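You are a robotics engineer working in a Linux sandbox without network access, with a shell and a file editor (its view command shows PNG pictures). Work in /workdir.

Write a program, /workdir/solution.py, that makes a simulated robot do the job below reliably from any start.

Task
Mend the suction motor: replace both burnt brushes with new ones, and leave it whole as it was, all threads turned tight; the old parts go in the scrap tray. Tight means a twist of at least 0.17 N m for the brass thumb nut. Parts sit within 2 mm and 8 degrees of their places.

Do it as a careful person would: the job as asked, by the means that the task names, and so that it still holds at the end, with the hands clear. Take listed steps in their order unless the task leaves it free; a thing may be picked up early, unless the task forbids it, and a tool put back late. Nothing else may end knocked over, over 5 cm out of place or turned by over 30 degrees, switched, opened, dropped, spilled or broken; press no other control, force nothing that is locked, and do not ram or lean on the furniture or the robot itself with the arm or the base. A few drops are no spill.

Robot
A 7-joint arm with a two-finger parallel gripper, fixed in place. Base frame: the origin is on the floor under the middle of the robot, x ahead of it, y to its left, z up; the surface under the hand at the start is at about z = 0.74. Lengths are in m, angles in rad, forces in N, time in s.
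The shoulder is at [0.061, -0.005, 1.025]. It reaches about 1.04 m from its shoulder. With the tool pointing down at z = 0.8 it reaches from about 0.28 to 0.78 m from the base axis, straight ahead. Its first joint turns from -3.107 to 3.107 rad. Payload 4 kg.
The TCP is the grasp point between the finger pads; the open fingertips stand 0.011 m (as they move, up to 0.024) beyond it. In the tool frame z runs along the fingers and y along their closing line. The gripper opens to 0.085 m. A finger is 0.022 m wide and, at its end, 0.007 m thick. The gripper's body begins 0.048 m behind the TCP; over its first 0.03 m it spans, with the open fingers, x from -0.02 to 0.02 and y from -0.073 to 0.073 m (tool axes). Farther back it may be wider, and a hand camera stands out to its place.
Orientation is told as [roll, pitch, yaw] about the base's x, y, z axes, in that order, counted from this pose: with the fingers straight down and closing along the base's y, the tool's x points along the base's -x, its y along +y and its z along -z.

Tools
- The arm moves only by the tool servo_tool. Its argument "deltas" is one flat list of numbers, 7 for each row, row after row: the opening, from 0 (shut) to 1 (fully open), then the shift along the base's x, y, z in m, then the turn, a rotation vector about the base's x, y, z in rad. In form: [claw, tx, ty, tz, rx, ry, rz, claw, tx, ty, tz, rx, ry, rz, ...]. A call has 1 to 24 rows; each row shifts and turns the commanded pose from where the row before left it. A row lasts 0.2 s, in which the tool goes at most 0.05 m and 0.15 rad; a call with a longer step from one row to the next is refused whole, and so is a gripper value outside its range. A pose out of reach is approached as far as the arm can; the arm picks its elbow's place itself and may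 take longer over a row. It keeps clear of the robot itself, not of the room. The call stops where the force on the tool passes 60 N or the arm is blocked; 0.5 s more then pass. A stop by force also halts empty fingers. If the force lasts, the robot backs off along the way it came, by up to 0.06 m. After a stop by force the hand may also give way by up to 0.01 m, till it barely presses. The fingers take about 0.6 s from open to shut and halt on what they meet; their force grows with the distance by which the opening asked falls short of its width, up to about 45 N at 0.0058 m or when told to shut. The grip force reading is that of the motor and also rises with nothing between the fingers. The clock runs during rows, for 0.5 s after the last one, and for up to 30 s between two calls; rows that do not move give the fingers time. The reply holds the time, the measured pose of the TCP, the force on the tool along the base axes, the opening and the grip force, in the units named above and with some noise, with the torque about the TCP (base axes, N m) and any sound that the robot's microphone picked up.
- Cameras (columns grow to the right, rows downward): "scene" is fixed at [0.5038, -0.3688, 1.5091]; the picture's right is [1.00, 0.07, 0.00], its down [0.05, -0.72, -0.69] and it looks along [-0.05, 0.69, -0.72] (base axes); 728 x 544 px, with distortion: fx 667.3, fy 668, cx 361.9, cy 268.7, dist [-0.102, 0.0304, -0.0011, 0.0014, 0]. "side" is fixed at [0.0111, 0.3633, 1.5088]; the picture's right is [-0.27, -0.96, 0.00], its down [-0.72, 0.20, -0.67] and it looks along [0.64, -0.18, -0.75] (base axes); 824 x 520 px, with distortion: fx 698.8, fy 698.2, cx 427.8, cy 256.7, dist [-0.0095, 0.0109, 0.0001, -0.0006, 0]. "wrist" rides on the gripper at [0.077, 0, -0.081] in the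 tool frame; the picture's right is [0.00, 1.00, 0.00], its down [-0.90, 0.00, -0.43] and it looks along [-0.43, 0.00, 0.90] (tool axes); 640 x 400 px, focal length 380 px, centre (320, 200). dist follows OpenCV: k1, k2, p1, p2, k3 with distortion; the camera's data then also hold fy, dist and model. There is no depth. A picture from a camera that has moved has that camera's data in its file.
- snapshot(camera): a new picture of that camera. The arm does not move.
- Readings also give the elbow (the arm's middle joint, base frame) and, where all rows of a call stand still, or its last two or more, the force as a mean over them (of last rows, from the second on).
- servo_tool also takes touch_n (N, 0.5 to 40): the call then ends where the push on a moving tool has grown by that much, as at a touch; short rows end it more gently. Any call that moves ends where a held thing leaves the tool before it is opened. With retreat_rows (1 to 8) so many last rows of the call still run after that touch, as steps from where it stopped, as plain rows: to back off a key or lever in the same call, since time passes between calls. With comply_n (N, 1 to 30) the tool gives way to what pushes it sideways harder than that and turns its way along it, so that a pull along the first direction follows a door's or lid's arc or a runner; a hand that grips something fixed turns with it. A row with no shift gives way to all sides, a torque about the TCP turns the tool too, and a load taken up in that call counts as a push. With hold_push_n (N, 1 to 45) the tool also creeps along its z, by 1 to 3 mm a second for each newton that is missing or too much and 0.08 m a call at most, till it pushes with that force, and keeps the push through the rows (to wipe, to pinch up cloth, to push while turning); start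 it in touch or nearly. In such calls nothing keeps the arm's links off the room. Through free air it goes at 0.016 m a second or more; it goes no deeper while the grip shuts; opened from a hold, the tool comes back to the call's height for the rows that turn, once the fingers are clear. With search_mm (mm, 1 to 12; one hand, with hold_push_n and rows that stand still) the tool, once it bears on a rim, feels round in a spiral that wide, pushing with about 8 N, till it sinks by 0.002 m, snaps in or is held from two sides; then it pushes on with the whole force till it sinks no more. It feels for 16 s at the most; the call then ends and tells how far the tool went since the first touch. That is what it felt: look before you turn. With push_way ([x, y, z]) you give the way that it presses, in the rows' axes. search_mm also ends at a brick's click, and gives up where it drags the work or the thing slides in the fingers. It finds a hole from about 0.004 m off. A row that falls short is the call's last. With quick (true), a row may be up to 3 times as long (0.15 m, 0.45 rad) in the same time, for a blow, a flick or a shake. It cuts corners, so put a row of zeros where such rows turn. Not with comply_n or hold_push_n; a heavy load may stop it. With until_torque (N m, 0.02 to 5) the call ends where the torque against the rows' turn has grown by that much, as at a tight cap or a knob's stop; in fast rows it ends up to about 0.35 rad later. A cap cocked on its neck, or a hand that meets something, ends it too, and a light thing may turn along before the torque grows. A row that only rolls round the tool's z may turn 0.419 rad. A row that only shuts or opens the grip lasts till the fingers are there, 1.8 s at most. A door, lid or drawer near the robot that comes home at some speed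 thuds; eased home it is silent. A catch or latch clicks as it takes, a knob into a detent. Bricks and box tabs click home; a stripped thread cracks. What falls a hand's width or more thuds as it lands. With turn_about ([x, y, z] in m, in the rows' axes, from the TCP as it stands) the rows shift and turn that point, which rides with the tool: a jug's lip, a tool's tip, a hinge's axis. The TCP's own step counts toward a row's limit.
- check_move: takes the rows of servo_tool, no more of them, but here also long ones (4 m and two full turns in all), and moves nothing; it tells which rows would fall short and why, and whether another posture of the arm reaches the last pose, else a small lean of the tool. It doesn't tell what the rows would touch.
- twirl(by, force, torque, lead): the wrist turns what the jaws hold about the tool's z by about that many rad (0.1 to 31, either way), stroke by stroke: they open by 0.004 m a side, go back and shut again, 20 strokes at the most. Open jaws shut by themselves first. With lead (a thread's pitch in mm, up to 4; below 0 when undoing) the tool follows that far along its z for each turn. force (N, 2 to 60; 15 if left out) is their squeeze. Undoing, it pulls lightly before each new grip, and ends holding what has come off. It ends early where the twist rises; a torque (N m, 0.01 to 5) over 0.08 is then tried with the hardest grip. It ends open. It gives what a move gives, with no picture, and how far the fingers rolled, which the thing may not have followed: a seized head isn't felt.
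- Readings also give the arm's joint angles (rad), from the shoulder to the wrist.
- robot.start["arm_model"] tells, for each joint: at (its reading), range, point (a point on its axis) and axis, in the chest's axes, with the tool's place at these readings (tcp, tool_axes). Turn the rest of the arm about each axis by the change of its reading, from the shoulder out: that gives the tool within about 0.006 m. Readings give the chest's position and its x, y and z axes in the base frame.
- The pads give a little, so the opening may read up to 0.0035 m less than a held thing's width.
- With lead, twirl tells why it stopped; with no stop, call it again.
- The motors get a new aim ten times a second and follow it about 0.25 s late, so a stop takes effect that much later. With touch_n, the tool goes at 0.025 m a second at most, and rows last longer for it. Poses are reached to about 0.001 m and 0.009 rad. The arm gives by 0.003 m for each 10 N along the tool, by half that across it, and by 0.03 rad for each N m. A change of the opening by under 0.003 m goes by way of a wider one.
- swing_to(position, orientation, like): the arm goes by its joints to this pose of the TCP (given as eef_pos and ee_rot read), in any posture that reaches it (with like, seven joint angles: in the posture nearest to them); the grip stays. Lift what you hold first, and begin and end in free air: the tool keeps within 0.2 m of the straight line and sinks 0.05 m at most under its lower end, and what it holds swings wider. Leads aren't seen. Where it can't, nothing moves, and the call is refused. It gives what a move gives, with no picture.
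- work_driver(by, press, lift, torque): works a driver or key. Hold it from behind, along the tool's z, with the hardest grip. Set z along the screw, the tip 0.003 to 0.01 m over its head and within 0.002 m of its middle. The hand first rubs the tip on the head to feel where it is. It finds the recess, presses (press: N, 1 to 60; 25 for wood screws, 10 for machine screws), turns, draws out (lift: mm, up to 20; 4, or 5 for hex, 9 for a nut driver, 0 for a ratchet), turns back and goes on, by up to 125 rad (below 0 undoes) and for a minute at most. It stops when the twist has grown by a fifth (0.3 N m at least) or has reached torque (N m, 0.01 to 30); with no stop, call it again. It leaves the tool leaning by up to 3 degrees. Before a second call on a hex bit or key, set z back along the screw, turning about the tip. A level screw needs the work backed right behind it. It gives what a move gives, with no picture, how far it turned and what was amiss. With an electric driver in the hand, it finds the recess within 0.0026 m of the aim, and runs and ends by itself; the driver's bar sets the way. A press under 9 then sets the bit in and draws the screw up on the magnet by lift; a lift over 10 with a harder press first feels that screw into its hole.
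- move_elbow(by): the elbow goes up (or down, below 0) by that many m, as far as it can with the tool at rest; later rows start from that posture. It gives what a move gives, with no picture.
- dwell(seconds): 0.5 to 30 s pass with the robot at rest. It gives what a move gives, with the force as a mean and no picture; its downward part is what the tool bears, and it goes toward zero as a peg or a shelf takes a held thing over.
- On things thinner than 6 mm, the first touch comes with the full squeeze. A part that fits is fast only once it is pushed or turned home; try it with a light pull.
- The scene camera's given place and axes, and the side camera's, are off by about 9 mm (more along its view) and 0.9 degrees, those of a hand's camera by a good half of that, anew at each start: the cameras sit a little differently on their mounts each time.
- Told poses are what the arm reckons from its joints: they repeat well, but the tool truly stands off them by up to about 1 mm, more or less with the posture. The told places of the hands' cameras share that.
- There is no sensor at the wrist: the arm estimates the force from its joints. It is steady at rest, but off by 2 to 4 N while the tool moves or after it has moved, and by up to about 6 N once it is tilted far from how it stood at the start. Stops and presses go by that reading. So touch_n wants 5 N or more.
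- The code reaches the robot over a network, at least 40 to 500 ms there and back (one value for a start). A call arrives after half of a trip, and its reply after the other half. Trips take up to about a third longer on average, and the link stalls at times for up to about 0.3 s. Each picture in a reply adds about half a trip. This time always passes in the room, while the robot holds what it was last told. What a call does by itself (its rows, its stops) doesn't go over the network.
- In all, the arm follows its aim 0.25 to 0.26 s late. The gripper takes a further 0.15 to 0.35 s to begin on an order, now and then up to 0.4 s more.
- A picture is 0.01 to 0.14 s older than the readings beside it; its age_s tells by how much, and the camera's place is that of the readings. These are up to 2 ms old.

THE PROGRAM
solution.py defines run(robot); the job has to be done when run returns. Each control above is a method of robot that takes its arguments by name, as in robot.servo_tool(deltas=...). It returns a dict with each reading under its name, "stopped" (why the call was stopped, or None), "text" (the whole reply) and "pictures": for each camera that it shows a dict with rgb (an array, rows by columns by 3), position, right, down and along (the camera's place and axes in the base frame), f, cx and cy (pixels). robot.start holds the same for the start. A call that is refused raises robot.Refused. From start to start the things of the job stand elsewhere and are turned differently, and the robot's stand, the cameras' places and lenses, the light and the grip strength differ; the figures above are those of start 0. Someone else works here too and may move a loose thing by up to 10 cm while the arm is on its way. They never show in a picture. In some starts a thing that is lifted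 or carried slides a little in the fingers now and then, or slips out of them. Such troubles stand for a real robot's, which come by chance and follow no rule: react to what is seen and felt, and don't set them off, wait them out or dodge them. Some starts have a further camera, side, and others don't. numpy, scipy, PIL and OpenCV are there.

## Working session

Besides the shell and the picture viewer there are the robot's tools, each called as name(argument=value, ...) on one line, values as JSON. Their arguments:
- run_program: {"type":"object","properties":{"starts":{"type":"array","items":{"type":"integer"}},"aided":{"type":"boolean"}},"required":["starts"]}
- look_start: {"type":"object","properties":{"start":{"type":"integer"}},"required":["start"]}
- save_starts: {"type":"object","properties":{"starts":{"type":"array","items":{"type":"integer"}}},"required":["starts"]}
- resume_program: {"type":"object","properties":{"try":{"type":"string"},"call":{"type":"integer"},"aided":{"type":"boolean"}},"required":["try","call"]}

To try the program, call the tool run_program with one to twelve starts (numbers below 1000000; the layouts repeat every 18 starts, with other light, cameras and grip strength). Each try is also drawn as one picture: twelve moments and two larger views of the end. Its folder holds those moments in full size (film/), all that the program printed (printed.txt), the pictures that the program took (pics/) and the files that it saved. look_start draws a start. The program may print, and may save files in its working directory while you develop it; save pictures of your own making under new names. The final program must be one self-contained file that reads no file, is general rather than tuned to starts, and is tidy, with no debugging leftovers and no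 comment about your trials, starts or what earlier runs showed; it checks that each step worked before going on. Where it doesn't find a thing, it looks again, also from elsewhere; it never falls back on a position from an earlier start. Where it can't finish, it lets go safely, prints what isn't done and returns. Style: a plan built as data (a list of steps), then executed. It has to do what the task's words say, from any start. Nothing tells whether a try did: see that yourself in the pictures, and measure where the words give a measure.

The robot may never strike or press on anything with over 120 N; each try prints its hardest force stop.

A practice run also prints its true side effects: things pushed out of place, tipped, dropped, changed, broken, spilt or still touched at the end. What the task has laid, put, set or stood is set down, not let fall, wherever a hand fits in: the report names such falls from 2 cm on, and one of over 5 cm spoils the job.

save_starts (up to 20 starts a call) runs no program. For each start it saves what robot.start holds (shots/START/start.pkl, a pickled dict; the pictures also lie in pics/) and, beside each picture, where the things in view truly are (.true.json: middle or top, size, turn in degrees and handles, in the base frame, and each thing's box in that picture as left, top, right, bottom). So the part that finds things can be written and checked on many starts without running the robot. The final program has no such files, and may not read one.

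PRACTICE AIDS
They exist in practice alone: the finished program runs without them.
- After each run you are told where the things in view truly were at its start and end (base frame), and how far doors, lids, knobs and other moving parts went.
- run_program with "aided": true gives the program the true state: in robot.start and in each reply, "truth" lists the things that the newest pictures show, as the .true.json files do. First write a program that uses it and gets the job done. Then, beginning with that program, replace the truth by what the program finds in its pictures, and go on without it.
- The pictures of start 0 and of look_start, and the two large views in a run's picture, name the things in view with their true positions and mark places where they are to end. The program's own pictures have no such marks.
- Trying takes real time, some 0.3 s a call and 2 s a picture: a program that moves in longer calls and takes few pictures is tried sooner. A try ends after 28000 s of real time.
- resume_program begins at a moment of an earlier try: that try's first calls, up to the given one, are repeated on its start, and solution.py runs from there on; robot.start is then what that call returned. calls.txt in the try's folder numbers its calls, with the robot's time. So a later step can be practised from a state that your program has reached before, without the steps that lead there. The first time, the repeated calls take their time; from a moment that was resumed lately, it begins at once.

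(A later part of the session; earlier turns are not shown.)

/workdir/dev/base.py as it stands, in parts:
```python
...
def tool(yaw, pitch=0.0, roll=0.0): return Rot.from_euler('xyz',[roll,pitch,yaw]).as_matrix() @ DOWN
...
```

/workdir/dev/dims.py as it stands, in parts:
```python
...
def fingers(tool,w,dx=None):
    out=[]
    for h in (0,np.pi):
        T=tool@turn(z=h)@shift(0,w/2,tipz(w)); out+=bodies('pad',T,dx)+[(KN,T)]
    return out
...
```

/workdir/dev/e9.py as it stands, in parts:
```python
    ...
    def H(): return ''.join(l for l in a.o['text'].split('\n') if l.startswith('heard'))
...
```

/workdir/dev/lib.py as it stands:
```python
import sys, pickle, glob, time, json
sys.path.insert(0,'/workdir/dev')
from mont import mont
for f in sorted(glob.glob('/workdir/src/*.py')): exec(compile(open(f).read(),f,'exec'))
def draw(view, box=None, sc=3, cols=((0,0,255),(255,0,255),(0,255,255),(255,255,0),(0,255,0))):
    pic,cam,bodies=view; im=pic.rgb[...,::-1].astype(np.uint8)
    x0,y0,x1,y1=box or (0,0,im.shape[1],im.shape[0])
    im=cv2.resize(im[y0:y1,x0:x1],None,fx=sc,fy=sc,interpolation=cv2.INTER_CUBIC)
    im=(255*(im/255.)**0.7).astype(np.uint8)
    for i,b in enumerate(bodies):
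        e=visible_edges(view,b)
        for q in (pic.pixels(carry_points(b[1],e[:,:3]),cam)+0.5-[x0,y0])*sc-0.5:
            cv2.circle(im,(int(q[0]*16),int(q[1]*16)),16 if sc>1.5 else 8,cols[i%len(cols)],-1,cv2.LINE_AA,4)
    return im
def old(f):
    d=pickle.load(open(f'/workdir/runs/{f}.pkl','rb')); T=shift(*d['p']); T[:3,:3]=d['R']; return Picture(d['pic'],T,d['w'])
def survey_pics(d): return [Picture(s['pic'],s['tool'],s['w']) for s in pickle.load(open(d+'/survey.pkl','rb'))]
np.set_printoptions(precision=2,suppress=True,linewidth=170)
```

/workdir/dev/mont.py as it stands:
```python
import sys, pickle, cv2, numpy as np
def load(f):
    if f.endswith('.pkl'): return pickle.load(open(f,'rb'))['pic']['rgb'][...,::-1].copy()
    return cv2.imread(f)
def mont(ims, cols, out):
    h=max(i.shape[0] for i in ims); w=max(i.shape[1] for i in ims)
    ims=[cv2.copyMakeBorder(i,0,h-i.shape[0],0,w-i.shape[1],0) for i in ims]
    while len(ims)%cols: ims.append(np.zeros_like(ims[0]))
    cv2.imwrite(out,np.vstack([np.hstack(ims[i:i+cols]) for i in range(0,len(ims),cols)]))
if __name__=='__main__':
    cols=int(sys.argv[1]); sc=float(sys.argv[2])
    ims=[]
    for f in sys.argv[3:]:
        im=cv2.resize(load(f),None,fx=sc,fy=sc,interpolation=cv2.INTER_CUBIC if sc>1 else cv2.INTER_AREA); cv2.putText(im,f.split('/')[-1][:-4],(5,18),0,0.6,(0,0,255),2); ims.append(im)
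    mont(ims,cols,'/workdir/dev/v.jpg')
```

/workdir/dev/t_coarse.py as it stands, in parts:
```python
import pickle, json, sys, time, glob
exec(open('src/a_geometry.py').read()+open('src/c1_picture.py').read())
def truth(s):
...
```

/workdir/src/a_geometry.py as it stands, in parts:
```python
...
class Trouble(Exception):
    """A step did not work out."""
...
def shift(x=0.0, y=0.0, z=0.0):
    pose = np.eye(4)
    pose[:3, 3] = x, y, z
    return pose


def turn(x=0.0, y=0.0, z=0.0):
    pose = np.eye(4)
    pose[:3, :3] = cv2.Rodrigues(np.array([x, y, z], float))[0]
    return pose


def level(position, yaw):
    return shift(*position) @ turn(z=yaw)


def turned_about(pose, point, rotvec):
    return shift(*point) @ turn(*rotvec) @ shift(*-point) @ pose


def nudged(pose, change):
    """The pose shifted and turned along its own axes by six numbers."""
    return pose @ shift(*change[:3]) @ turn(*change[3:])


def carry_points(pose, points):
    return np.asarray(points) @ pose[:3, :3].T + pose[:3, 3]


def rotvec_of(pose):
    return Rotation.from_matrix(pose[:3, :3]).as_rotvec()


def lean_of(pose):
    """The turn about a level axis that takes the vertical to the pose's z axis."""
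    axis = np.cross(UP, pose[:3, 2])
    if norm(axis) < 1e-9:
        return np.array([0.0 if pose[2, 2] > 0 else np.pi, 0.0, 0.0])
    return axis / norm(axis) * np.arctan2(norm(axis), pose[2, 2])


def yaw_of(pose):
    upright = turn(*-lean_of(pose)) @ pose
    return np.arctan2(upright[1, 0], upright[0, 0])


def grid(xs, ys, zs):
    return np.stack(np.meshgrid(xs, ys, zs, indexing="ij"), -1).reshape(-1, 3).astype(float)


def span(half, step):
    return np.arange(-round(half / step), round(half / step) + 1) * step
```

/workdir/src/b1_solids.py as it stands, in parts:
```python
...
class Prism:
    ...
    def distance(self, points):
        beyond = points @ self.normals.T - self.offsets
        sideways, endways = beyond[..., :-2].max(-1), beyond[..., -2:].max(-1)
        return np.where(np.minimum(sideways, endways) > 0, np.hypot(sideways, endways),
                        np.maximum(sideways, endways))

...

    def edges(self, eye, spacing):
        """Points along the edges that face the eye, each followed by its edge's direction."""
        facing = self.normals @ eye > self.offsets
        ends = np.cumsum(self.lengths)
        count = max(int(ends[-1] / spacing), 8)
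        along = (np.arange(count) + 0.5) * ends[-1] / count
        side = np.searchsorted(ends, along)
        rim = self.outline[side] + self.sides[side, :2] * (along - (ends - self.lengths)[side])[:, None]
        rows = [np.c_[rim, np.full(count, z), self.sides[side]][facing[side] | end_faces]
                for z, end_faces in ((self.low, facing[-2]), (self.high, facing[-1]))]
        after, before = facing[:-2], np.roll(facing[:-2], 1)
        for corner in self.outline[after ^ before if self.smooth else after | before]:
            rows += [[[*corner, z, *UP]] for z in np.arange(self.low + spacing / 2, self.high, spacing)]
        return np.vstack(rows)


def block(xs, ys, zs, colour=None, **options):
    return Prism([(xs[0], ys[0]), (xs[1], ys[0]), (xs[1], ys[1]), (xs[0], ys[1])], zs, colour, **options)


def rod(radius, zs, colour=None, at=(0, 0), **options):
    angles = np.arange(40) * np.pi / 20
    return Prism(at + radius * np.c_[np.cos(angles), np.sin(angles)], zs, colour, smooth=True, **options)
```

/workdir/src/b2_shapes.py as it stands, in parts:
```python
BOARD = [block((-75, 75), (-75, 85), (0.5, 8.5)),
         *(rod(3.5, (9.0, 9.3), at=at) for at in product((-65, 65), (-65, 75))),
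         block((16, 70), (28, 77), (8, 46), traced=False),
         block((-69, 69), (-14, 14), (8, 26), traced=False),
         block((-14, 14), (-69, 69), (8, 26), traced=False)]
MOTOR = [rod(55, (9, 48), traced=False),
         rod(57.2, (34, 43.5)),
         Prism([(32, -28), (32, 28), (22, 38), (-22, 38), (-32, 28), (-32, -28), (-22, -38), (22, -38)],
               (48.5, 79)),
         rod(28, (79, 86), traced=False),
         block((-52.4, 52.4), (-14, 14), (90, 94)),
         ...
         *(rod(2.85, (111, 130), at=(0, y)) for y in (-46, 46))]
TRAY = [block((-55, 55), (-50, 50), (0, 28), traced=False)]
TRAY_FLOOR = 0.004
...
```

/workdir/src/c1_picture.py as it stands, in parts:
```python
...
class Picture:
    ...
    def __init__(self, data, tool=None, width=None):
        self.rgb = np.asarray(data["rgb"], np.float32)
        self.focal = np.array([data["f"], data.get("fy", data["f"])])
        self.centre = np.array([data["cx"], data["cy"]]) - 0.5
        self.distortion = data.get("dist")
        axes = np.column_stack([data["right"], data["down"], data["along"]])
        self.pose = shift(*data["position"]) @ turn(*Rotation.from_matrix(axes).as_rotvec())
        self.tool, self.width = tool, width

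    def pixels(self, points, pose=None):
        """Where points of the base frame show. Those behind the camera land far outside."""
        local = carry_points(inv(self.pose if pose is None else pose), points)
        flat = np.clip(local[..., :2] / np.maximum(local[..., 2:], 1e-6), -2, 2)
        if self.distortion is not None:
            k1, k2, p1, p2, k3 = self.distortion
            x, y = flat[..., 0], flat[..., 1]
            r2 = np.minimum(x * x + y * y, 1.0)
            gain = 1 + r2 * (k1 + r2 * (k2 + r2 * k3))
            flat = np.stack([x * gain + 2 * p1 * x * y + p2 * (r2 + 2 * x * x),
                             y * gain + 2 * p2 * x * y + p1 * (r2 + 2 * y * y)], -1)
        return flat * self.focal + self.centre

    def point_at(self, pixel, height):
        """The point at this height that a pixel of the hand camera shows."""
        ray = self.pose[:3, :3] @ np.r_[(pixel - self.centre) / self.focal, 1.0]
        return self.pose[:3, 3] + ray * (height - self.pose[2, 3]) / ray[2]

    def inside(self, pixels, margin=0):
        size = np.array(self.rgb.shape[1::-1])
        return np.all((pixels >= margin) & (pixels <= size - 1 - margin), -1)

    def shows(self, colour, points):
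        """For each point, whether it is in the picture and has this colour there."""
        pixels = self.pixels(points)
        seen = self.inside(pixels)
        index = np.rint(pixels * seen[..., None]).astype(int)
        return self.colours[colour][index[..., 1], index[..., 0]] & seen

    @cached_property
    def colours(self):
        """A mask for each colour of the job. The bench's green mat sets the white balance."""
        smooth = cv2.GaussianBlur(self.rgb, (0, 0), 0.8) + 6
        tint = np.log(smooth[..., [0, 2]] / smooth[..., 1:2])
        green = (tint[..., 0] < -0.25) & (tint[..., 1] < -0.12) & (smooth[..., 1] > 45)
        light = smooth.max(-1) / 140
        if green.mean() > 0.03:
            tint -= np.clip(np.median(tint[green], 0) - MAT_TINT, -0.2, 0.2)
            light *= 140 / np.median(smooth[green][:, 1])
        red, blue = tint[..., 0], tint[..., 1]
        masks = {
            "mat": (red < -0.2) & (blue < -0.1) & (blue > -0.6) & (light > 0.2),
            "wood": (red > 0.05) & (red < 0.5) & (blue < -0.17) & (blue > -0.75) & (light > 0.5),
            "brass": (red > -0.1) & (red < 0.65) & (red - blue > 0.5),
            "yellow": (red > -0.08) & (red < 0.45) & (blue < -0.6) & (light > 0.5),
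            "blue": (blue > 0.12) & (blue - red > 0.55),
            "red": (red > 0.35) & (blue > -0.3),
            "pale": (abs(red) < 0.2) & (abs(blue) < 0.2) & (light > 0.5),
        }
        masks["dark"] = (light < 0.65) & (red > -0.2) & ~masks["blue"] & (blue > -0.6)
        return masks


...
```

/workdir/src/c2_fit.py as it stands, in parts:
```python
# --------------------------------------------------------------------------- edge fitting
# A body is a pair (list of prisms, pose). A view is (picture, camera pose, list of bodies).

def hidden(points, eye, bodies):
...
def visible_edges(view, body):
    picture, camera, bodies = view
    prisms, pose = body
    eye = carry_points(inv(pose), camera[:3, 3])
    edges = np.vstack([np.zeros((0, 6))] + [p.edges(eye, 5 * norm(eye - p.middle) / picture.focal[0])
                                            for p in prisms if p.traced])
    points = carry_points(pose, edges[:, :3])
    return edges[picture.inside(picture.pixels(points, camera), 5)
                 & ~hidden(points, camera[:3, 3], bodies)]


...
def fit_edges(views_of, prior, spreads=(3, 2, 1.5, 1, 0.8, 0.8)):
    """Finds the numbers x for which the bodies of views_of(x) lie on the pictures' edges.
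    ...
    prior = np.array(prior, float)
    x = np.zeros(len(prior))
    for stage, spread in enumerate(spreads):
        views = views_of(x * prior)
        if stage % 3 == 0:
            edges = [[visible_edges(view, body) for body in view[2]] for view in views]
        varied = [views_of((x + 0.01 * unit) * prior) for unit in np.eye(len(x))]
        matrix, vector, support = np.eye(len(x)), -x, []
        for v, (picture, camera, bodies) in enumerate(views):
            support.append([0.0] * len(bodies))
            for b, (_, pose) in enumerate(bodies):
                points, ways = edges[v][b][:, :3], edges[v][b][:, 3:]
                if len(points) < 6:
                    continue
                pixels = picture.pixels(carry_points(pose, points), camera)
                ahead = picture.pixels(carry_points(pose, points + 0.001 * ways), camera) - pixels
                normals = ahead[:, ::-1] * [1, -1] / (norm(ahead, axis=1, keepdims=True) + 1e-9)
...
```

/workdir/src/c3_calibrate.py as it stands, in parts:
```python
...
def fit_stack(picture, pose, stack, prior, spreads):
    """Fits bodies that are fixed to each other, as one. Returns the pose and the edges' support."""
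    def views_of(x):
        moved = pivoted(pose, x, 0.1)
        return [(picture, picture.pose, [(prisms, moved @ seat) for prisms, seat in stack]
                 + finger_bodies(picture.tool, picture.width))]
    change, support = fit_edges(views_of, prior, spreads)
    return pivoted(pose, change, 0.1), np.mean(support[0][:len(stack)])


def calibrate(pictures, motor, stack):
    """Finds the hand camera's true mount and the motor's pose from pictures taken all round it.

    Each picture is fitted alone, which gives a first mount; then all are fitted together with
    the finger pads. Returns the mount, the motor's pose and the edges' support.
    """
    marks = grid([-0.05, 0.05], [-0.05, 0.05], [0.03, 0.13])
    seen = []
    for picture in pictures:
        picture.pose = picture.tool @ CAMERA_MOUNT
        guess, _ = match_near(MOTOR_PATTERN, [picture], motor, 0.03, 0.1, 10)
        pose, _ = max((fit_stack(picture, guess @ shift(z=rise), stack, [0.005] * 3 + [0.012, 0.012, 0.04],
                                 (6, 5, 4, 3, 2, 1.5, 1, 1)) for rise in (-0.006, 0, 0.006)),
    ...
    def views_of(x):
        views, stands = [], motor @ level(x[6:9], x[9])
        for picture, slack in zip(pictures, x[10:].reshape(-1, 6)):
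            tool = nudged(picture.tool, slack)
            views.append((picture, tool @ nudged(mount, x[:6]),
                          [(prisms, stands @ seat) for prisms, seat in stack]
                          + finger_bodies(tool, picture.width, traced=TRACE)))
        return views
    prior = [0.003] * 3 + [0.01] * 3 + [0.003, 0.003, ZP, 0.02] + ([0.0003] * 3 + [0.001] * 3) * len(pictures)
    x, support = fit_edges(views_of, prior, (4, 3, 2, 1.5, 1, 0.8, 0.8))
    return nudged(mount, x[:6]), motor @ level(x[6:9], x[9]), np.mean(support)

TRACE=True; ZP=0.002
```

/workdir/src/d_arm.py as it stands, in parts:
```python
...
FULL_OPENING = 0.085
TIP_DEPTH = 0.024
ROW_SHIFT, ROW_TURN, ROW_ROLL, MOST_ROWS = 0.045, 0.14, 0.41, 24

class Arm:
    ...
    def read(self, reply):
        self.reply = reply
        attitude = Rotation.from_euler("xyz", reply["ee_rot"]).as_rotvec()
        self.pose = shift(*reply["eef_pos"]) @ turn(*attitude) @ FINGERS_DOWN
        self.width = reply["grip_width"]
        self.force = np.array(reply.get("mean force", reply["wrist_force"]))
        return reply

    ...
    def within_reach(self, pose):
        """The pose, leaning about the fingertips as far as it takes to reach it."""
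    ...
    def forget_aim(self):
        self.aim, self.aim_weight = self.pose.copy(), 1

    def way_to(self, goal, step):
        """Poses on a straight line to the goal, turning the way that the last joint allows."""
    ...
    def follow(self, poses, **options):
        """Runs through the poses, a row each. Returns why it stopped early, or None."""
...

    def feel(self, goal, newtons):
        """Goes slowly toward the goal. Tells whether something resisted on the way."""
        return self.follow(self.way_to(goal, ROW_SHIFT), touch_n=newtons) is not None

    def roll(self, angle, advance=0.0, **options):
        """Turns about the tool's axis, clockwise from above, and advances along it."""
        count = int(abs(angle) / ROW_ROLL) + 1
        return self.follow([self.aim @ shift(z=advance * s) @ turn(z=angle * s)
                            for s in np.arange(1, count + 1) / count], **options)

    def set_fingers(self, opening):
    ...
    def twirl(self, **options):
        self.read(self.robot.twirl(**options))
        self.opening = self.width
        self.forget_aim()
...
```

```bash
cd /workdir
python3 - <<'E'
import re
def sub(f,a,b):
    s=open(f).read(); assert a in s,(f,a); open(f,'w').write(s.replace(a,b))
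sub('src/b1_solids.py','''    def edges(self, eye, spacing):
        """Points along the edges that face the eye, each followed by its edge's direction."""
        facing = self.normals @ eye > self.offsets
        ends = np.cumsum(self.lengths)
        count = max(int(ends[-1] / spacing), 8)
        along = (np.arange(count) + 0.5) * ends[-1] / count
        side = np.searchsorted(ends, along)
        rim = self.outline[side] + self.sides[side, :2] * (along - (ends - self.lengths)[side])[:, None]
        rows = [np.c_[rim, np.full(count, z), self.sides[side]][facing[side] | end_faces]
''','''    def rim(self, spacing):
        """Points round the outline, and the side that each lies on."""
        ends = np.cumsum(self.lengths)
        count = max(int(ends[-1] / spacing), 8)
        along = (np.arange(count) + 0.5) * ends[-1] / count
        side = np.searchsorted(ends, along)
        along -= (ends - self.lengths)[side]
        return self.outline[side] + self.sides[side, :2] * along[:, None], side

    @cached_property
    def skin(self):
        """Points all over the surface."""
        rim, middle = self.rim(0.005)[0], self.middle[:2]
        rings = [(rim, z) for z in np.linspace(self.low, self.high, int((self.high - self.low) / 0.005) + 2)]
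        rings += product([middle + share * (rim - middle) for share in (0.25, 0.5, 0.75)],
                         (self.low, self.high))
        return np.vstack([self.corners] + [np.c_[ring, np.full(len(rim), z)] for ring, z in rings])

    def edges(self, eye, spacing):
        """Points along the edges that face the eye, each followed by its edge's direction."""
        facing = self.normals @ eye > self.offsets
        rim, side = self.rim(spacing)
        rows = [np.c_[rim, np.full(len(rim), z), self.sides[side]][facing[side] | end_faces]
''')
s=open('src/b2_shapes.py').read()
s=s[:s.index('TRAY = [')]+'''TRAY = [block((-55, 55), (-50, 50), (0, 28))]
TRAY_FLOOR = 0.004
LEAFLET = [block((-210, 210), (0, 100), (0, 297))]
LEAFLET_LEAN = 0.47

FINGER = [block((-11.5, 11.5), (0, 7.5), (-40, 0)),
          block((-7.5, 7.5), (7, 14), (-40, -11)),
          block((-19.5, 19.5), (2, 21), (-62, -40)),
          block((-14, 14), (20, 39), (-64, -45))]
PALM = [block((-20, 20), (-36, 36), (-80, -36)),
        block((-14, 14), (-56, 56), (-60, -40)),
        block((-14, 14), (-66, 66), (-84, -56)),
        rod(40, (-142, -66)),
        rod(47, (-330, -120)),
        block((-66, -30), (-22, 22), (-122, -76)),
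        block((30, 106), (-23, 23), (-118, -70)),
        block((20, 100), (-48, 48), (-185, -140))]
CAMERA_MOUNT = shift(0.077, 0.0, -0.082) @ turn(y=-0.4425) @ turn(z=np.pi / 2)
TIP_DEPTH = 0.024
TIP_CORNERS = grid([-0.011, 0.011], [0], [TIP_DEPTH])


def finger_bodies(tool, width):
    """The two fingers. Their tips swing forward on a link as they shut."""
    tip = np.sqrt(0.0575 ** 2 - (width / 2 - 0.0057) ** 2) - 0.0335
    return [(FINGER, tool @ turn(z=half) @ shift(0, width / 2, tip)) for half in (0, np.pi)]


@dataclass(eq=False)
class Kind:
    """What all parts of one sort have in common."""
    prisms: list
    holds: list          # the lines across which it can be gripped, each with its width
    pinch: np.ndarray    # the point that goes between the pads
    tip_height: float    # of the fingertips over its underside, when it is held upright
    travel: float        # from its seat up to where it is clear of what guides it
    spins: int           # in how many turns about its axis it fits its seat
    rests: list          # the ways in which it can lie on the bench, upright first
    thread: float = 0.0  # how far it is screwed down

    @cached_property
    def corners(self):
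        return np.vstack([prism.corners for prism in self.prisms])

    @cached_property
    def radius(self):
        return norm(self.corners[:, :2], axis=1).max()

    @cached_property
    def middle(self):
        return UP * self.corners[:, 2].max() / 2

    @property
    def colour(self):
        return self.prisms[0].colour

    @property
    def width(self):
        return self.holds[0][1]

    @property
    def grip(self):
        """The tool's pose, in the part's frame, for taking it out and putting it in."""
        return shift(z=self.tip_height + TIP_DEPTH) @ FINGERS_DOWN

    def resting(self, pose, floor):
        """The pose, raised or lowered till the part lies on the floor."""
        return shift(z=floor - carry_points(pose, self.corners)[:, 2].min()) @ pose

    def squeezed(self, pose):
        """A pose in the tool's frame, once the pads have centred and squared the part."""
        pinch = carry_points(pose, self.pinch)
        line = max((pose[:3, :3] @ line for line, _ in self.holds), key=lambda line: abs(line[1]))
        return shift(y=-pinch[1]) @ turned_about(pose, pinch, np.cross(line, [0, np.sign(line[1]), 0]))


def all_round(width):
    return [(np.array([np.sin(angle), np.cos(angle), 0]), width) for angle in np.arange(6) * np.pi / 6]


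ROUND = 12
ON_ANY_SIDE = [turn(x=quarter * np.pi / 2) for quarter in (0, 1, -1, 2)]
ALONG, ACROSS = np.eye(3)[:2]
FAN = Kind([rod(29.2, (0, 1.8), "pale"), rod(27, (1.8, 7), "pale", traced=False), rod(9, (1.8, 24.7), "pale")],
           holds=all_round(0.018), pinch=0.019 * UP, tip_height=0.0135, travel=0.017, spins=ROUND,
           rests=[turn(), turn(y=2.43)])
NUT = Kind([rod(6.6, (0, 15.5), "brass"), rod(11.35, (15.5, 26.7), "brass"), rod(3.05, (26.7, 27), "dark")],
           holds=all_round(0.0226), pinch=0.021 * UP, tip_height=0.015, travel=0.016, spins=ROUND,
           rests=[turn(), turn(y=1.27), turn(y=np.pi / 2), turn(y=np.pi)], thread=0.006)
BRACKET = Kind([block((-43, 43), (-9, 9), (0, 5), "pale"), block((-7.8, 7.8), (-40, 40), (0, 5), "pale"),
                *(rod(9.5, (0, 5.2), "pale", at=(0, y)) for y in (-46, 46)),
                *(rod(4, (5.2, 5.25), at=(0, y)) for y in (-46, 46)),
                rod(14, (5, 18.5), "pale"), rod(10.4, (18.5, 19.2), "red")],
               holds=all_round(0.0268), pinch=0.012 * UP, tip_height=0.0075, travel=0.037, spins=2,
               rests=[turn(), turn(y=2.68)])
NEW_BRUSH = Kind([block((-16, 16), (-7, 7), (0, 16), "blue"), block((-20, -16), (-4.3, 4.3), (6, 15), "dark"),
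                  block((-15, 16.2), (-3.3, 3.3), (16, 16.3), "brass")],
                 holds=[(ACROSS, 0.0139), (ALONG, 0.0355), (UP, 0.016)], pinch=0.008 * UP, tip_height=0.0082,
                 travel=0.010, spins=1, rests=ON_ANY_SIDE + [turn(y=np.pi / 2)])
OLD_BRUSH = Kind([block((-16, 16), (-7, 7), (0, 16), "dark")],
                 holds=[(ACROSS, 0.0145), (ALONG, 0.0325)], pinch=0.008 * UP, tip_height=0.0082,
                 travel=0.010, spins=2, rests=[turn()])


'''
open('src/b2_shapes.py','w').write(s)
sub('src/d_arm.py','TIP_DEPTH = 0.024\n','')
sub('src/d_arm.py','''    def feel(self, goal, newtons):
        """Goes slowly toward the goal. Tells whether something resisted on the way."""
        return self.follow(self.way_to(goal, ROW_SHIFT), touch_n=newtons) is not None
''','''    def feel(self, goal, newtons, step=0.003):
        """Goes slowly toward the goal, till something resists. Returns the distance left."""
        self.follow(self.way_to(goal, step), touch_n=newtons)
        return norm(self.within_reach(goal)[:3, 3] - self.pose[:3, 3])

    def feel_round(self):
        """Presses lightly and feels round in a spiral till the held part sinks in."""
        self.follow([self.aim] * 2, hold_push_n=7, search_mm=3)
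        self.forget_aim()
''')
sub('src/d_arm.py','''    def roll(self, angle, advance=0.0, **options):
        """Turns about the tool's axis, clockwise from above, and advances along it."""
        count = int(abs(angle) / ROW_ROLL) + 1
        return self.follow([self.aim @ shift(z=advance * s) @ turn(z=angle * s)
                            for s in np.arange(1, count + 1) / count], **options)
''','''    def roll(self, angle, advance=0.0, step=ROW_ROLL):
        """Turns about the tool's axis, clockwise from above, and advances along it."""
        count = int(abs(angle) / step) + 1
        stopped = self.follow([self.aim @ shift(z=advance * s) @ turn(z=angle * s)
                               for s in np.arange(1, count + 1) / count])
        if stopped:
            raise Trouble(f"the wrist was stopped: {stopped}")
''')
sub('src/c1_picture.py','''    @cached_property
    def colours(self):''','''    def paint(self, canvas, prism, pose, value, corner=0):
        outline = cv2.convexHull(((self.pixels(carry_points(pose, prism.corners)) - corner) * 16).astype(np.int32))
        cv2.fillConvexPoly(canvas, outline, value, shift=4)

    def mask_of(self, bodies, margin=3):
        """The pixels that these bodies take up."""
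        canvas = np.zeros(self.rgb.shape[:2], np.uint8)
        for prisms, pose in bodies:
            for prism in prisms:
                if carry_points(inv(self.pose) @ pose, prism.middle)[2] > 0:
                    self.paint(canvas, prism, pose, 1)
        return cv2.dilate(canvas, np.ones((2 * margin + 1,) * 2)) > 0

    @cached_property
    def colours(self):''')
sub('src/c1_picture.py','''    def shows(self, colour, points):
        """For each point, whether it is in the picture and has this colour there."""
        pixels = self.pixels(points)
        seen = self.inside(pixels)
        index = np.rint(pixels * seen[..., None]).astype(int)
        return self.colours[colour][index[..., 1], index[..., 0]] & seen
''','''    def within(self, mask, points):
        """For each point, whether it shows in the picture where the mask is set."""
        pixels = self.pixels(points)
        seen = self.inside(pixels)
        index = np.rint(pixels * seen[..., None]).astype(int)
        return mask[index[..., 1], index[..., 0]] & seen

    def shows(self, colour, points):
        return self.within(self.colours[colour], points)
''')
sub('src/c1_picture.py','np.clip(local[..., :2] / np.maximum(local[..., 2:], 1e-6), -2, 2)','local[..., :2] / np.maximum(local[..., 2:], 0.005)')
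sub('src/c1_picture.py','self.tool, self.width = tool, width','self.tool = tool\n        self.fingers = [] if tool is None else finger_bodies(tool, width)')
sub('src/c2_fit.py','# A body is a pair (list of prisms, pose). A view is (picture, camera pose, list of bodies).','# A body is a pair (list of prisms, pose).\n# A view is (picture, camera pose, bodies to fit, other bodies that may hide them).')
sub('src/c2_fit.py','    picture, camera, bodies = view\n','    picture, camera, bodies, others = view\n')
sub('src/c2_fit.py','camera[:3, 3], bodies)]','camera[:3, 3], bodies + others)]')
sub('src/c2_fit.py','(picture, camera, bodies) in','(picture, camera, bodies, _) in')
sub('src/c3_calibrate.py','''[(prisms, moved @ seat) for prisms, seat in stack]
                 + finger_bodies(picture.tool, picture.width))]''','''[(prisms, moved @ seat) for prisms, seat in stack], picture.fingers)]''')
sub('src/c3_calibrate.py','np.mean(support[0][:len(stack)])','np.mean(support)')
sub('src/c3_calibrate.py','''            tool = nudged(picture.tool, slack)
            views.append((picture, tool @ nudged(mount, x[:6]),
                          [(prisms, stands @ seat) for prisms, seat in stack]
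                          + finger_bodies(tool, picture.width, traced=TRACE)))''','''            views.append((picture, nudged(picture.tool, slack) @ nudged(mount, x[:6]),
                          [(prisms, stands @ seat) for prisms, seat in stack], picture.fingers))''')
sub('src/c3_calibrate.py','ZP, 0.02','0.0001, 0.02'); sub('src/c3_calibrate.py','TRACE=True; ZP=0.002\n','\n')
sub('src/c3_calibrate.py','''then all are fitted together with
    the finger pads. Returns''','''then all are fitted together.
    Returns''')
E
cat > src/c4_parts.py <<'E'
# -------------------------------------------------------------------------- finding parts

def render(picture, kind, pose):
    """The part's prisms, numbered from 1, in a window of the picture; and that window."""
    pixels = picture.pixels(carry_points(pose, kind.corners))
    size = np.array(picture.rgb.shape[1::-1])
    low = np.clip(pixels.min(0) - 6, 0, size - 1).astype(int)
    high = np.clip(pixels.max(0) + 7, low + 1, size).astype(int)
    labels = np.zeros((high - low)[::-1], np.uint8)
    eye = carry_points(inv(pose), picture.pose[:3, 3])
    for number, prism in sorted(enumerate(kind.prisms, 1), key=lambda item: -item[1].distance(eye)):
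        picture.paint(labels, prism, pose, number, low)
    return labels, np.s_[low[1]:high[1], low[0]:high[0]]


def likeness(picture, kind, pose, ignored):
    """How well the picture's colours agree with the part at this pose, up to 1."""
    labels, window = render(picture, kind, pose)
    counted = ~ignored[window]
    agree = sum((picture.colours[prism.colour][window] & counted & (labels == number)).sum()
                for number, prism in enumerate(kind.prisms, 1) if prism.colour)
    around = (cv2.dilate(labels, np.ones((11, 11))) > 0) & (labels == 0)
    stray = (picture.colours[kind.colour][window] & counted & around).sum()
    return (agree - stray) / max((counted & (labels > 0)).sum(), 0.6 * (labels > 0).sum(), 100)


def blobs(picture, kind, ignored):
    """The middles of the patches that have the part's colour and about its size."""
    mask = (picture.colours[kind.colour] & ~ignored).astype(np.uint8)
    count, labels, stats, middles = cv2.connectedComponentsWithStats(
        cv2.morphologyEx(mask, cv2.MORPH_CLOSE, np.ones((9, 9))))
    for number in np.flatnonzero(stats[1:, cv2.CC_STAT_AREA] > 40) + 1:
        point = picture.point_at(middles[number], BENCH_Z + kind.middle[2])
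        reach = kind.radius * picture.focal[0] / carry_points(inv(picture.pose), point)[2]
        if 0.2 * reach ** 2 < stats[number, cv2.CC_STAT_AREA] and 0 < stats[number, 2:4].max() < 4.5 * reach:
            yield np.argwhere((labels == number) & (mask > 0)).mean(0)[::-1]


def laid_over(picture, kind, attitude, pixel, floor):
    """The pose in which the part lies on the floor with its main colour centred on the pixel."""
    pose = kind.resting(attitude @ shift(*-kind.middle), floor)
    height = carry_points(pose, kind.middle)[2]
    target = picture.point_at(pixel, height)
    pose = shift(*target[:2]) @ pose
    labels, (rows, columns) = render(picture, kind, pose)
    main = np.argwhere(np.array([False] + [prism.colour == kind.colour for prism in kind.prisms])[labels])
    drawn = main.mean(0)[::-1] + [columns.start, rows.start] if len(main) else pixel
    return shift(*target - picture.point_at(drawn, height)) @ pose


def fit_part(picture, kind, pose, axes, prior, others):
    """Fits a part by shifts and turns along these axes. Returns its pose and its edges' support."""
    frame = shift(*carry_points(pose, kind.pinch) - axes[:3, 3]) @ axes
    local = inv(frame) @ pose
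    change, support = fit_edges(
        lambda x: [(picture, picture.pose, [(kind.prisms, nudged(frame, x) @ local)], others)], prior)
    return nudged(frame, change) @ local, support[0][0]


def find_loose(picture, kind, others, ignored):
    """The poses of the parts of this kind that lie in view, each with a score up to 1."""
    found = []
    for pixel in blobs(picture, kind, ignored):
        guesses = []
        for rest in kind.rests:
            looks_round = kind.spins == ROUND and abs(rest[2, 2]) > 0.99
            poses = [laid_over(picture, kind, turn(z=yaw) @ rest, pixel, BENCH_Z)
                     for yaw in np.arange(1 if looks_round else 24) * np.pi / 12]
            scores = [likeness(picture, kind, pose, ignored) for pose in poses]
            best = int(np.argmax(scores))
            guesses += [(scores[best], poses[index]) for index in {best, (best + 12) % len(poses)}]
        least = max(max(score for score, _ in guesses) - 0.15, 0.3)
        fits = [fit_part(picture, kind, pose, shift(), [0.003, 0.003, 0, 0, 0, 0.15], others)
                for score, pose in guesses if score > least]
        scored = [(0.6 * likeness(picture, kind, pose, ignored) + 0.35 * support + 0.05 * (pose[2, 2] > 0.9), pose)
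                  for pose, support in fits]
        found += sorted(scored, key=lambda item: item[0])[-1:]
    return found


def measure_held(picture, kind, expected):
    """The pose of the held part in the tool's frame, and a score up to 1."""
    ignored = picture.mask_of(picture.fingers, 0)
    scored = []
    for slide in span(0.006, 0.002):
        pose, support = fit_part(picture, kind, picture.tool @ shift(x=slide) @ expected, picture.tool,
                                 [0.002, 0.001, 0.0005, 0.005, 0.03, 0.005], picture.fingers)
        scored.append((inv(picture.tool) @ pose, 0.4 * likeness(picture, kind, pose, ignored) + 0.6 * support))
    return max(scored, key=lambda item: item[1])


E
cat > dev/t4.py <<'E'
exec(open('/workdir/dev/lib.py').read())
MT=np.load('dev/MT0.npy'); M=level((0.5355,0.2385,.74),np.radians(-45))
K=dict(fan=FAN,nut=NUT,br=BRACKET,new=NEW_BRUSH,old=OLD_BRUSH)
fix=[(BOARD,M),(MOTOR,M),(TRAY,level((.705,.147,.74),-.785)),(LEAFLET,M@shift(-.028,.14)@turn(x=-LEAFLET_LEAN))]
for f in ('007_start0/br_table','007_start0/old0_held','007_start0/bare0','009_start0/new0_over','009_start0/new1_over','009_start0/new0_held2'):
    p=old(f); p.pose=p.tool@MT; print(f)
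    for n,k in K.items():
        t=time.time(); r=find_loose(p,k,fix[:2]+p.fingers,p.mask_of(fix+p.fingers))
        print('  ',n,f'{time.time()-t:.1f}s',*[f'{s:.2f} {q[:2,3]*1000} y{np.degrees(yaw_of(q)):.0f} t{np.degrees(norm(lean_of(q))):.0f};' for s,q in r])
for f,k in (('007_start0/fan_held','fan'),('013_start0/fan_held3','fan'),('007_start0/n0_held','nut'),('009_start0/n0_held2','nut'),('009_start0/n0_held3','nut'),('007_start0/br_held','br'),('009_start0/br_held3','br'),('009_start0/new0_up','new'),('009_start0/new0_held2','new'),('009_start0/new1_up','new'),('009_start0/new1_held2','new')):
    p=old(f); p.pose=p.tool@MT; k=K[k]
    for h in (0,np.pi) if k is NEW_BRUSH else (0,):
        E=inv(turn(z=h)@k.grip); t=time.time(); H,s=measure_held(p,k,E); print(f,f'{s:.2f} {time.time()-t:.1f}s',(carry_points(H,k.pinch)-carry_points(E,k.pinch))*1000,np.degrees(rotvec_of(H@inv(E))))
E
python3 dev/t4.py
```

```text
007_start0/br_table
   fan 0.1s 0.44 [491.97  84.58] y122 t139;
   nut 0.3s 0.64 [434.33 165.24] y0 t0; 0.54 [491.54 127.15] y178 t73; 0.51 [ 369.46 -101.41] y0 t0;
   br 0.3s 0.50 [359.87  17.44] y45 t0; 0.38 [496.04  85.11] y-165 t154;
   new 0.0s
   old 0.0s 0.73 [326.65  66.68] y-135 t0;
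007_start0/old0_held
   fan 0.1s 0.62 [511.45  77.65] y1 t0;
   nut 0.4s 0.33 [429.58 268.59] y119 t90; 0.30 [478.56 327.4 ] y-73 t90; 0.61 [425.08 134.01] y79 t73; 0.56 [465.09  96.75] y91 t73; 0.58 [449.12  -3.44] y-104 t90;
   br 0.2s 0.31 [438.79  23.66] y179 t0; 0.50 [507.04  96.45] y75 t154;
   new 0.2s 0.42 [431.8  283.33] y102 t90; 0.60 [482.11 314.3 ] y-92 t0;
   old 0.0s 0.63 [445.98 -20.63] y89 t0;
007_start0/bare0
   fan 0.1s 0.93 [514.43  74.7 ] y0 t0; 0.52 [841.55 128.81] y0 t0;
   nut 0.3s 0.51 [486.82 296.31] y135 t90; 0.84 [429.69 159.66] y1 t0; 0.83 [464.23 124.63] y1 t0; 0.58 [459.78 -93.33] y-89 t73;
   br 0.3s 0.41 [431.95  -4.26] y-135 t0; 0.39 [514.8   76.39] y43 t0; 0.44 [841.56 128.93] y119 t0;
   new 0.0s
   old 0.0s 0.59 [ 451.98 -108.26] y-149 t0; 0.39 [807.53  89.81] y103 t0;
009_start0/new0_over
   fan 0.0s
   nut 0.1s 0.32 [424.14 280.75] y-179 t180; 0.23 [255.93 174.52] y-31 t73;
   br 0.0s
   new 0.2s 0.38 [479.4  315.65] y-107 t0; 0.74 [424.46 280.95] y95 t0;
   old 0.0s
009_start0/new1_over
   fan 0.0s
   nut 0.1s 0.31 [481.83 312.45] y-179 t180;
   br 0.0s
   new 0.1s 0.72 [482.03 313.82] y88 t0;
   old 0.0s
009_start0/new0_held2
   fan 0.1s 0.43 [425.44  67.66] y42 t139; 0.72 [512.61  75.5 ] y1 t0; 0.48 [471.59 -42.12] y104 t139;
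   nut 0.3s 0.32 [479.29 326.93] y-76 t90; 0.58 [427.45 132.88] y87 t73; 0.55 [464.31  95.84] y89 t73; 0.64 [445.45 -15.41] y-0 t0;
   br 0.3s 0.59 [424.12  50.5 ] y-45 t0; 0.51 [507.84  94.63] y74 t154; 0.55 [474.44 -47.31] y17 t154;
   new 0.1s 0.65 [482.07 313.85] y-92 t0;
   old 0.0s 0.66 [446.85 -21.47] y-77 t0;
007_start0/fan_held 0.77 0.1s [-0.1  -0.14  0.34] [-0.05 -1.46  0.01]
013_start0/fan_held3 0.77 0.1s [-4.9  -0.29  0.28] [-0.08  0.4  -0.  ]
007_start0/n0_held 0.73 0.1s [ 3.05 -0.4   0.31] [-0.04 -1.25  0.  ]
009_start0/n0_held2 0.87 0.1s [-0.06 -0.09  0.37] [-0.04 -0.17  0.01]
009_start0/n0_held3 0.90 0.1s [-0.01 -0.09  0.33] [ 0.   -0.11  0.01]
007_start0/br_held 0.73 0.2s [ 0.4  -0.13  0.35] [-0.    0.39 -0.32]
009_start0/br_held3 0.71 0.2s [-0.39 -0.1  -0.15] [-0.03  0.64 -0.14]
009_start0/new0_up 0.50 0.1s [ 1.71 -0.29  0.15] [0.02 0.58 0.06]
009_start0/new0_up 0.73 0.1s [ 1.68 -0.28  0.21] [0.02 1.53 0.07]
009_start0/new0_held2 0.57 0.1s [ 2.13 -0.29 -0.34] [-0.03  0.93  0.07]
009_start0/new0_held2 0.78 0.1s [ 1.17 -0.31 -0.11] [-0.04  1.25  0.11]
009_start0/new1_up 0.55 0.1s [-3.55 -0.26  0.3 ] [0.04 1.66 0.02]
009_start0/new1_up 0.64 0.1s [-5.25 -0.22 -0.04] [-0.09 -0.21  0.12]
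009_start0/new1_held2 0.57 0.1s [-2.21 -0.35 -0.14] [0.07 0.04 0.03]
009_start0/new1_held2 0.67 0.1s [-3.67 -0.32 -0.23] [-0.01  2.77  0.11]
```

```bash
cd /workdir; cat > dev/t5.py <<'E'
exec(open('/workdir/dev/lib.py').read())
PAL=dict(mat=(60,140,60),pale=(220,220,220),dark=(30,30,30),wood=(90,140,190),brass=(0,200,255),blue=(255,80,0),red=(0,0,255))
def cm(p):
    o=np.zeros(p.rgb.shape); n=np.zeros(p.rgb.shape[:2])
    for c,v in PAL.items(): o[p.colours[c]]+=v; n+=p.colours[c]
    o[n==0]=(255,0,255); return (o/np.maximum(n,1)[...,None]).astype(np.uint8)
if __name__=='__main__':
    A=[];B=[]
    for f,(x,y) in (('007_start0/old0_held',(30,150)),('007_start0/old0_held',(200,0)),('009_start0/new0_over',(300,80)),('009_start0/new1_up',(230,180)),('009_start0/new1_held2',(230,180)),('009_start0/n0_held3',(230,180))):
        p=old(f); z=lambda im:cv2.resize(im[y:y+180,x:x+220],None,fx=2.2,fy=2.2,interpolation=cv2.INTER_NEAREST)
        A.append(z(p.rgb[...,::-1].astype(np.uint8))); B.append(z(cm(p)))
    mont(A[:3]+B[:3]+A[3:]+B[3:],3,'dev/v.jpg')
E
python3 dev/t5.py
```

```text
(no output)
```

View /workdir/dev/v.jpg

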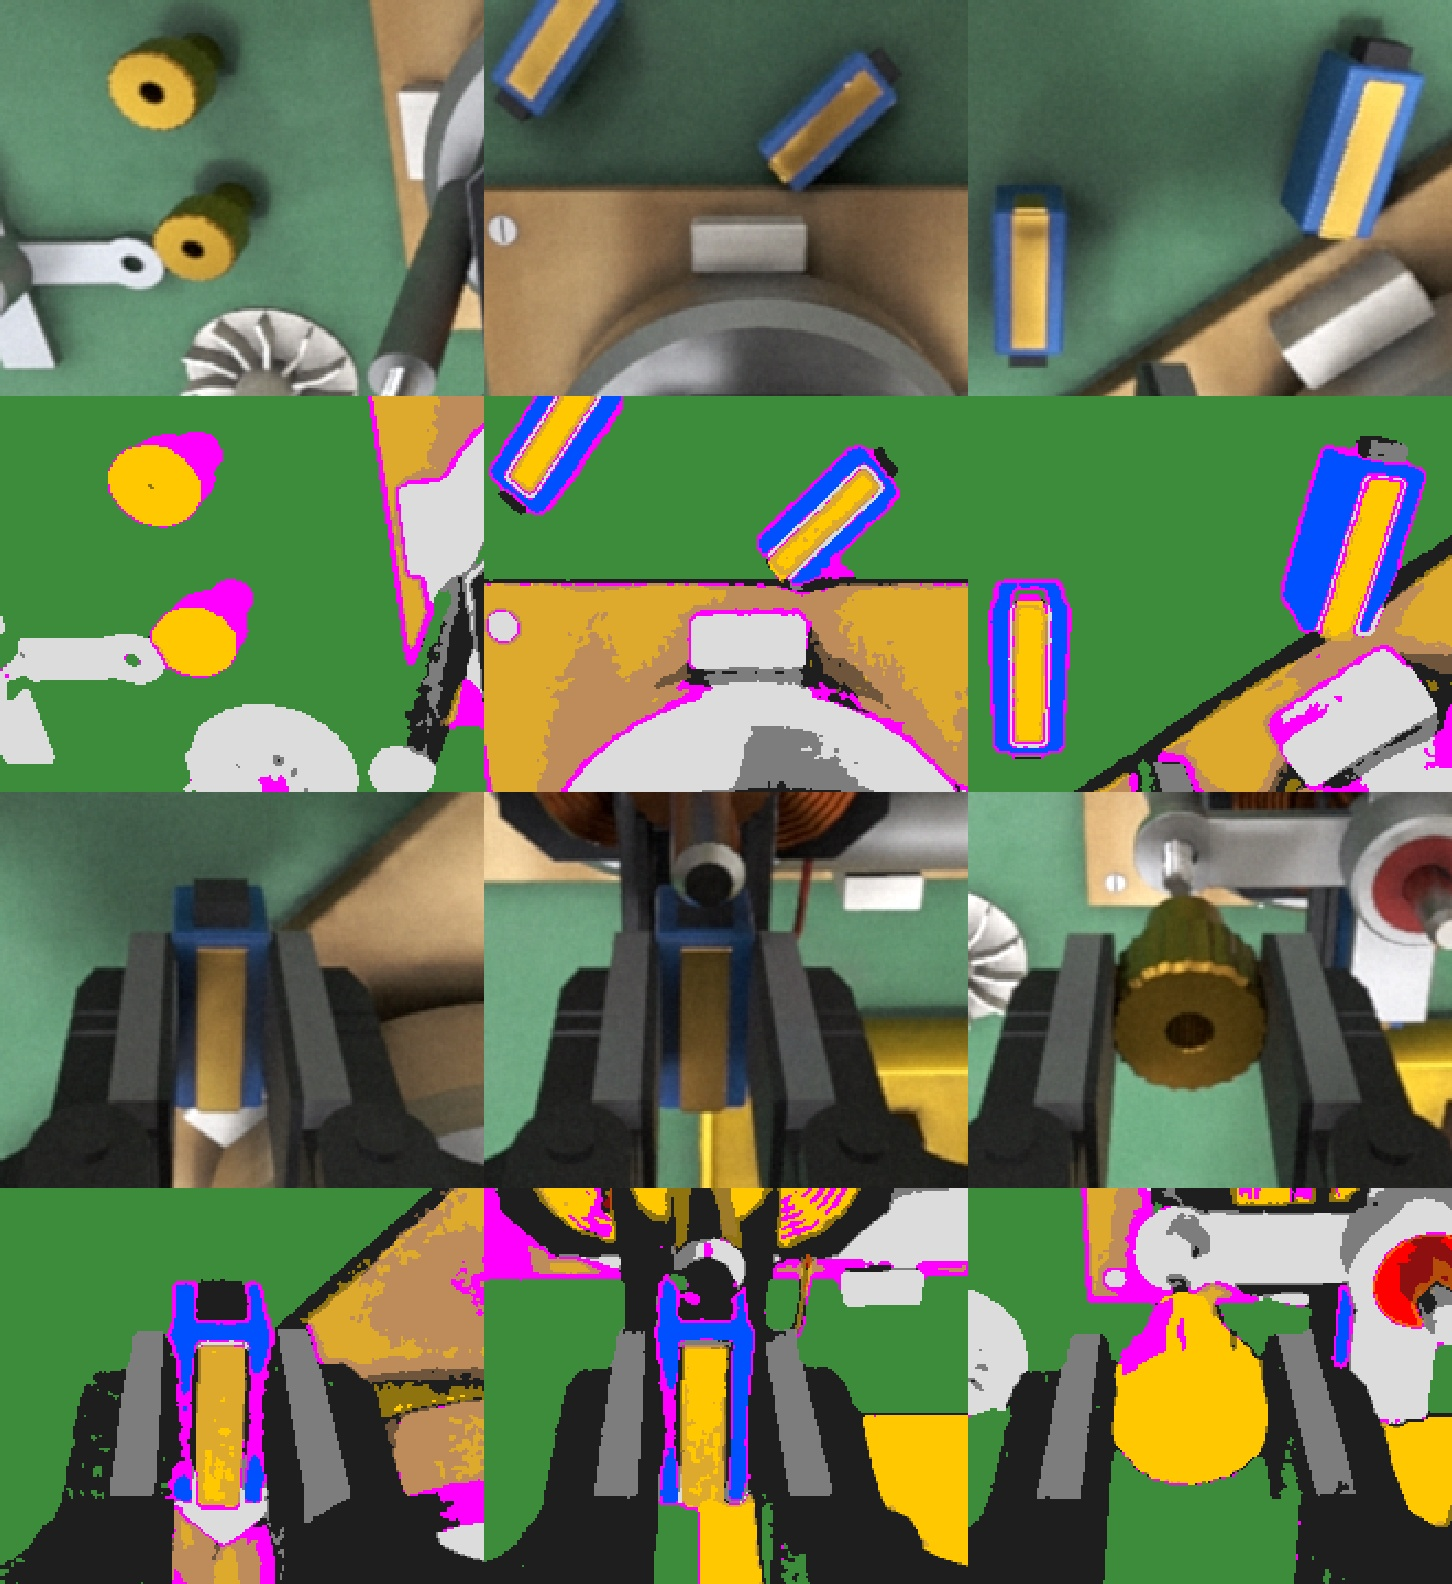

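```bash
cd /workdir; cat > dev/sub.py <<'E'
def sub(f,a,b):
    f='/workdir/src/'+f if '/' not in f else f
    s=open(f).read(); assert s.count(a)>=1,(f,a); open(f,'w').write(s.replace(a,b))
E
python3 - <<'E'
exec(open('dev/sub.py').read())
sub('c1_picture.py','"brass": (red > -0.1) & (red < 0.65) & (red - blue > 0.5),','"brass": (red < 0.65) & (red - blue > 0.6) | (abs(red) < 0.5) & (blue < -0.6),')
sub('c1_picture.py','(blue > 0.12) & (blue - red > 0.55)','(blue > 0.05) & (blue - red > 0.35)')
sub('c1_picture.py','(0, 0), 0.8) + 6','(0, 0), 0.7) + 6')
sub('c2_fit.py','''    edges = np.vstack([np.zeros((0, 6))] + [p.edges(eye, 5 * norm(eye - p.middle) / picture.focal[0])
                                            for p in prisms if p.traced])''','''    edges = np.vstack([prism.edges(eye, 3 * norm(eye - prism.middle) / picture.focal[0])
                       for prism in prisms if prism.traced])''')
E
cat > dev/dims3.py <<'E'
exec(open('/workdir/dev/lib.py').read())
MT=np.load('dev/MT0.npy')
def model(d):
    L,W,H,cl,cw,c0,c1,s0,s1,sw,sz=d
    return [block((-L,L),(-W,W),(0,H),'blue'),block((-cl,-L),(-cw,cw),(c0,c1),'dark'),block((-s0,s1),(-sw,sw),(sz,H+.3),'brass')]
D=np.array([16,7,16,20,4.3,6,15,15,16.3,3.3,13.5])
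V=[]
for f,q in (('009_start0/new0_over',(424.5,281,95)),('009_start0/new0_over',(482.1,313.9,-92)),('009_start0/new0_up',(482.1,313.9,-92)),('009_start0/new1_over',(482.1,313.9,-92)),('007_start0/old0_held',(482.1,313.9,-92)),('007_start0/old0_grip',(482.1,313.9,-92)),('009_start0/new0_up',(1.5,np.pi)),('009_start0/new1_up',(-3.3,0)),('009_start0/new0_held',(1.5,np.pi)),('009_start0/new1_held',(-3.3,0))):
    p=old(f); p.pose=p.tool@MT
    V.append((p,level((q[0]/1000,q[1]/1000,.74),np.radians(q[2])) if len(q)==3 else p.tool@shift(x=q[0]/1000)@inv(turn(z=q[1])@NEW_BRUSH.grip)))
ims=[]
for p,T in V:
    k=Kind(model(D),*[getattr(NEW_BRUSH,a) for a in ('holds','pinch','tip_height','travel','spins','rests')])
    r=[fit_part(p,k,T@turn(z=h)@shift(x=s),shift(),[.003,.003,0.0003,0,0,.1],p.fingers) for s in span(.003,.001) for h in (0,np.pi)]
    ig=p.mask_of(p.fingers,0); T,s=max(r,key=lambda t:t[1]+likeness(p,k,t[0],ig)); print(round(s,2),round(likeness(p,k,T,ig),2),T[:3,3]*1000,np.degrees(yaw_of(T)).round(1))
    c=p.pixels(carry_points(T,k.middle)).astype(int); c=np.clip(c,60,[580,340])
    ims.append(draw((p,p.pose,[(k.prisms,T)],p.fingers),(c[0]-38,c[1]-60,c[0]+38,c[1]+60),4))
mont(ims,5,'dev/v.jpg')
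E
sed -i 's/pic,cam,bodies=view;/pic,cam,bodies,_=view;/' dev/lib.py; python3 dev/dims3.py
```

```text
0.79 0.74 [424.45 281.35 739.85] 95.2
0.66 0.55 [482.18 313.84 739.78] -92.3
0.64 0.57 [482.15 313.83 739.76] -92.5
0.75 0.69 [482.02 313.07 739.94] 87.9
0.9 0.49 [482.22 314.26 739.93] -92.1
0.82 0.5 [482.18 314.6  739.92] -92.3
0.76 0.72 [424.73 280.43 768.92] 95.1
0.67 0.6 [482.77 312.51 767.59] 87.9
0.77 0.78 [512.2  262.   906.92] 134.5
0.66 0.66 [560.37 213.82 907.33] 134.8
```

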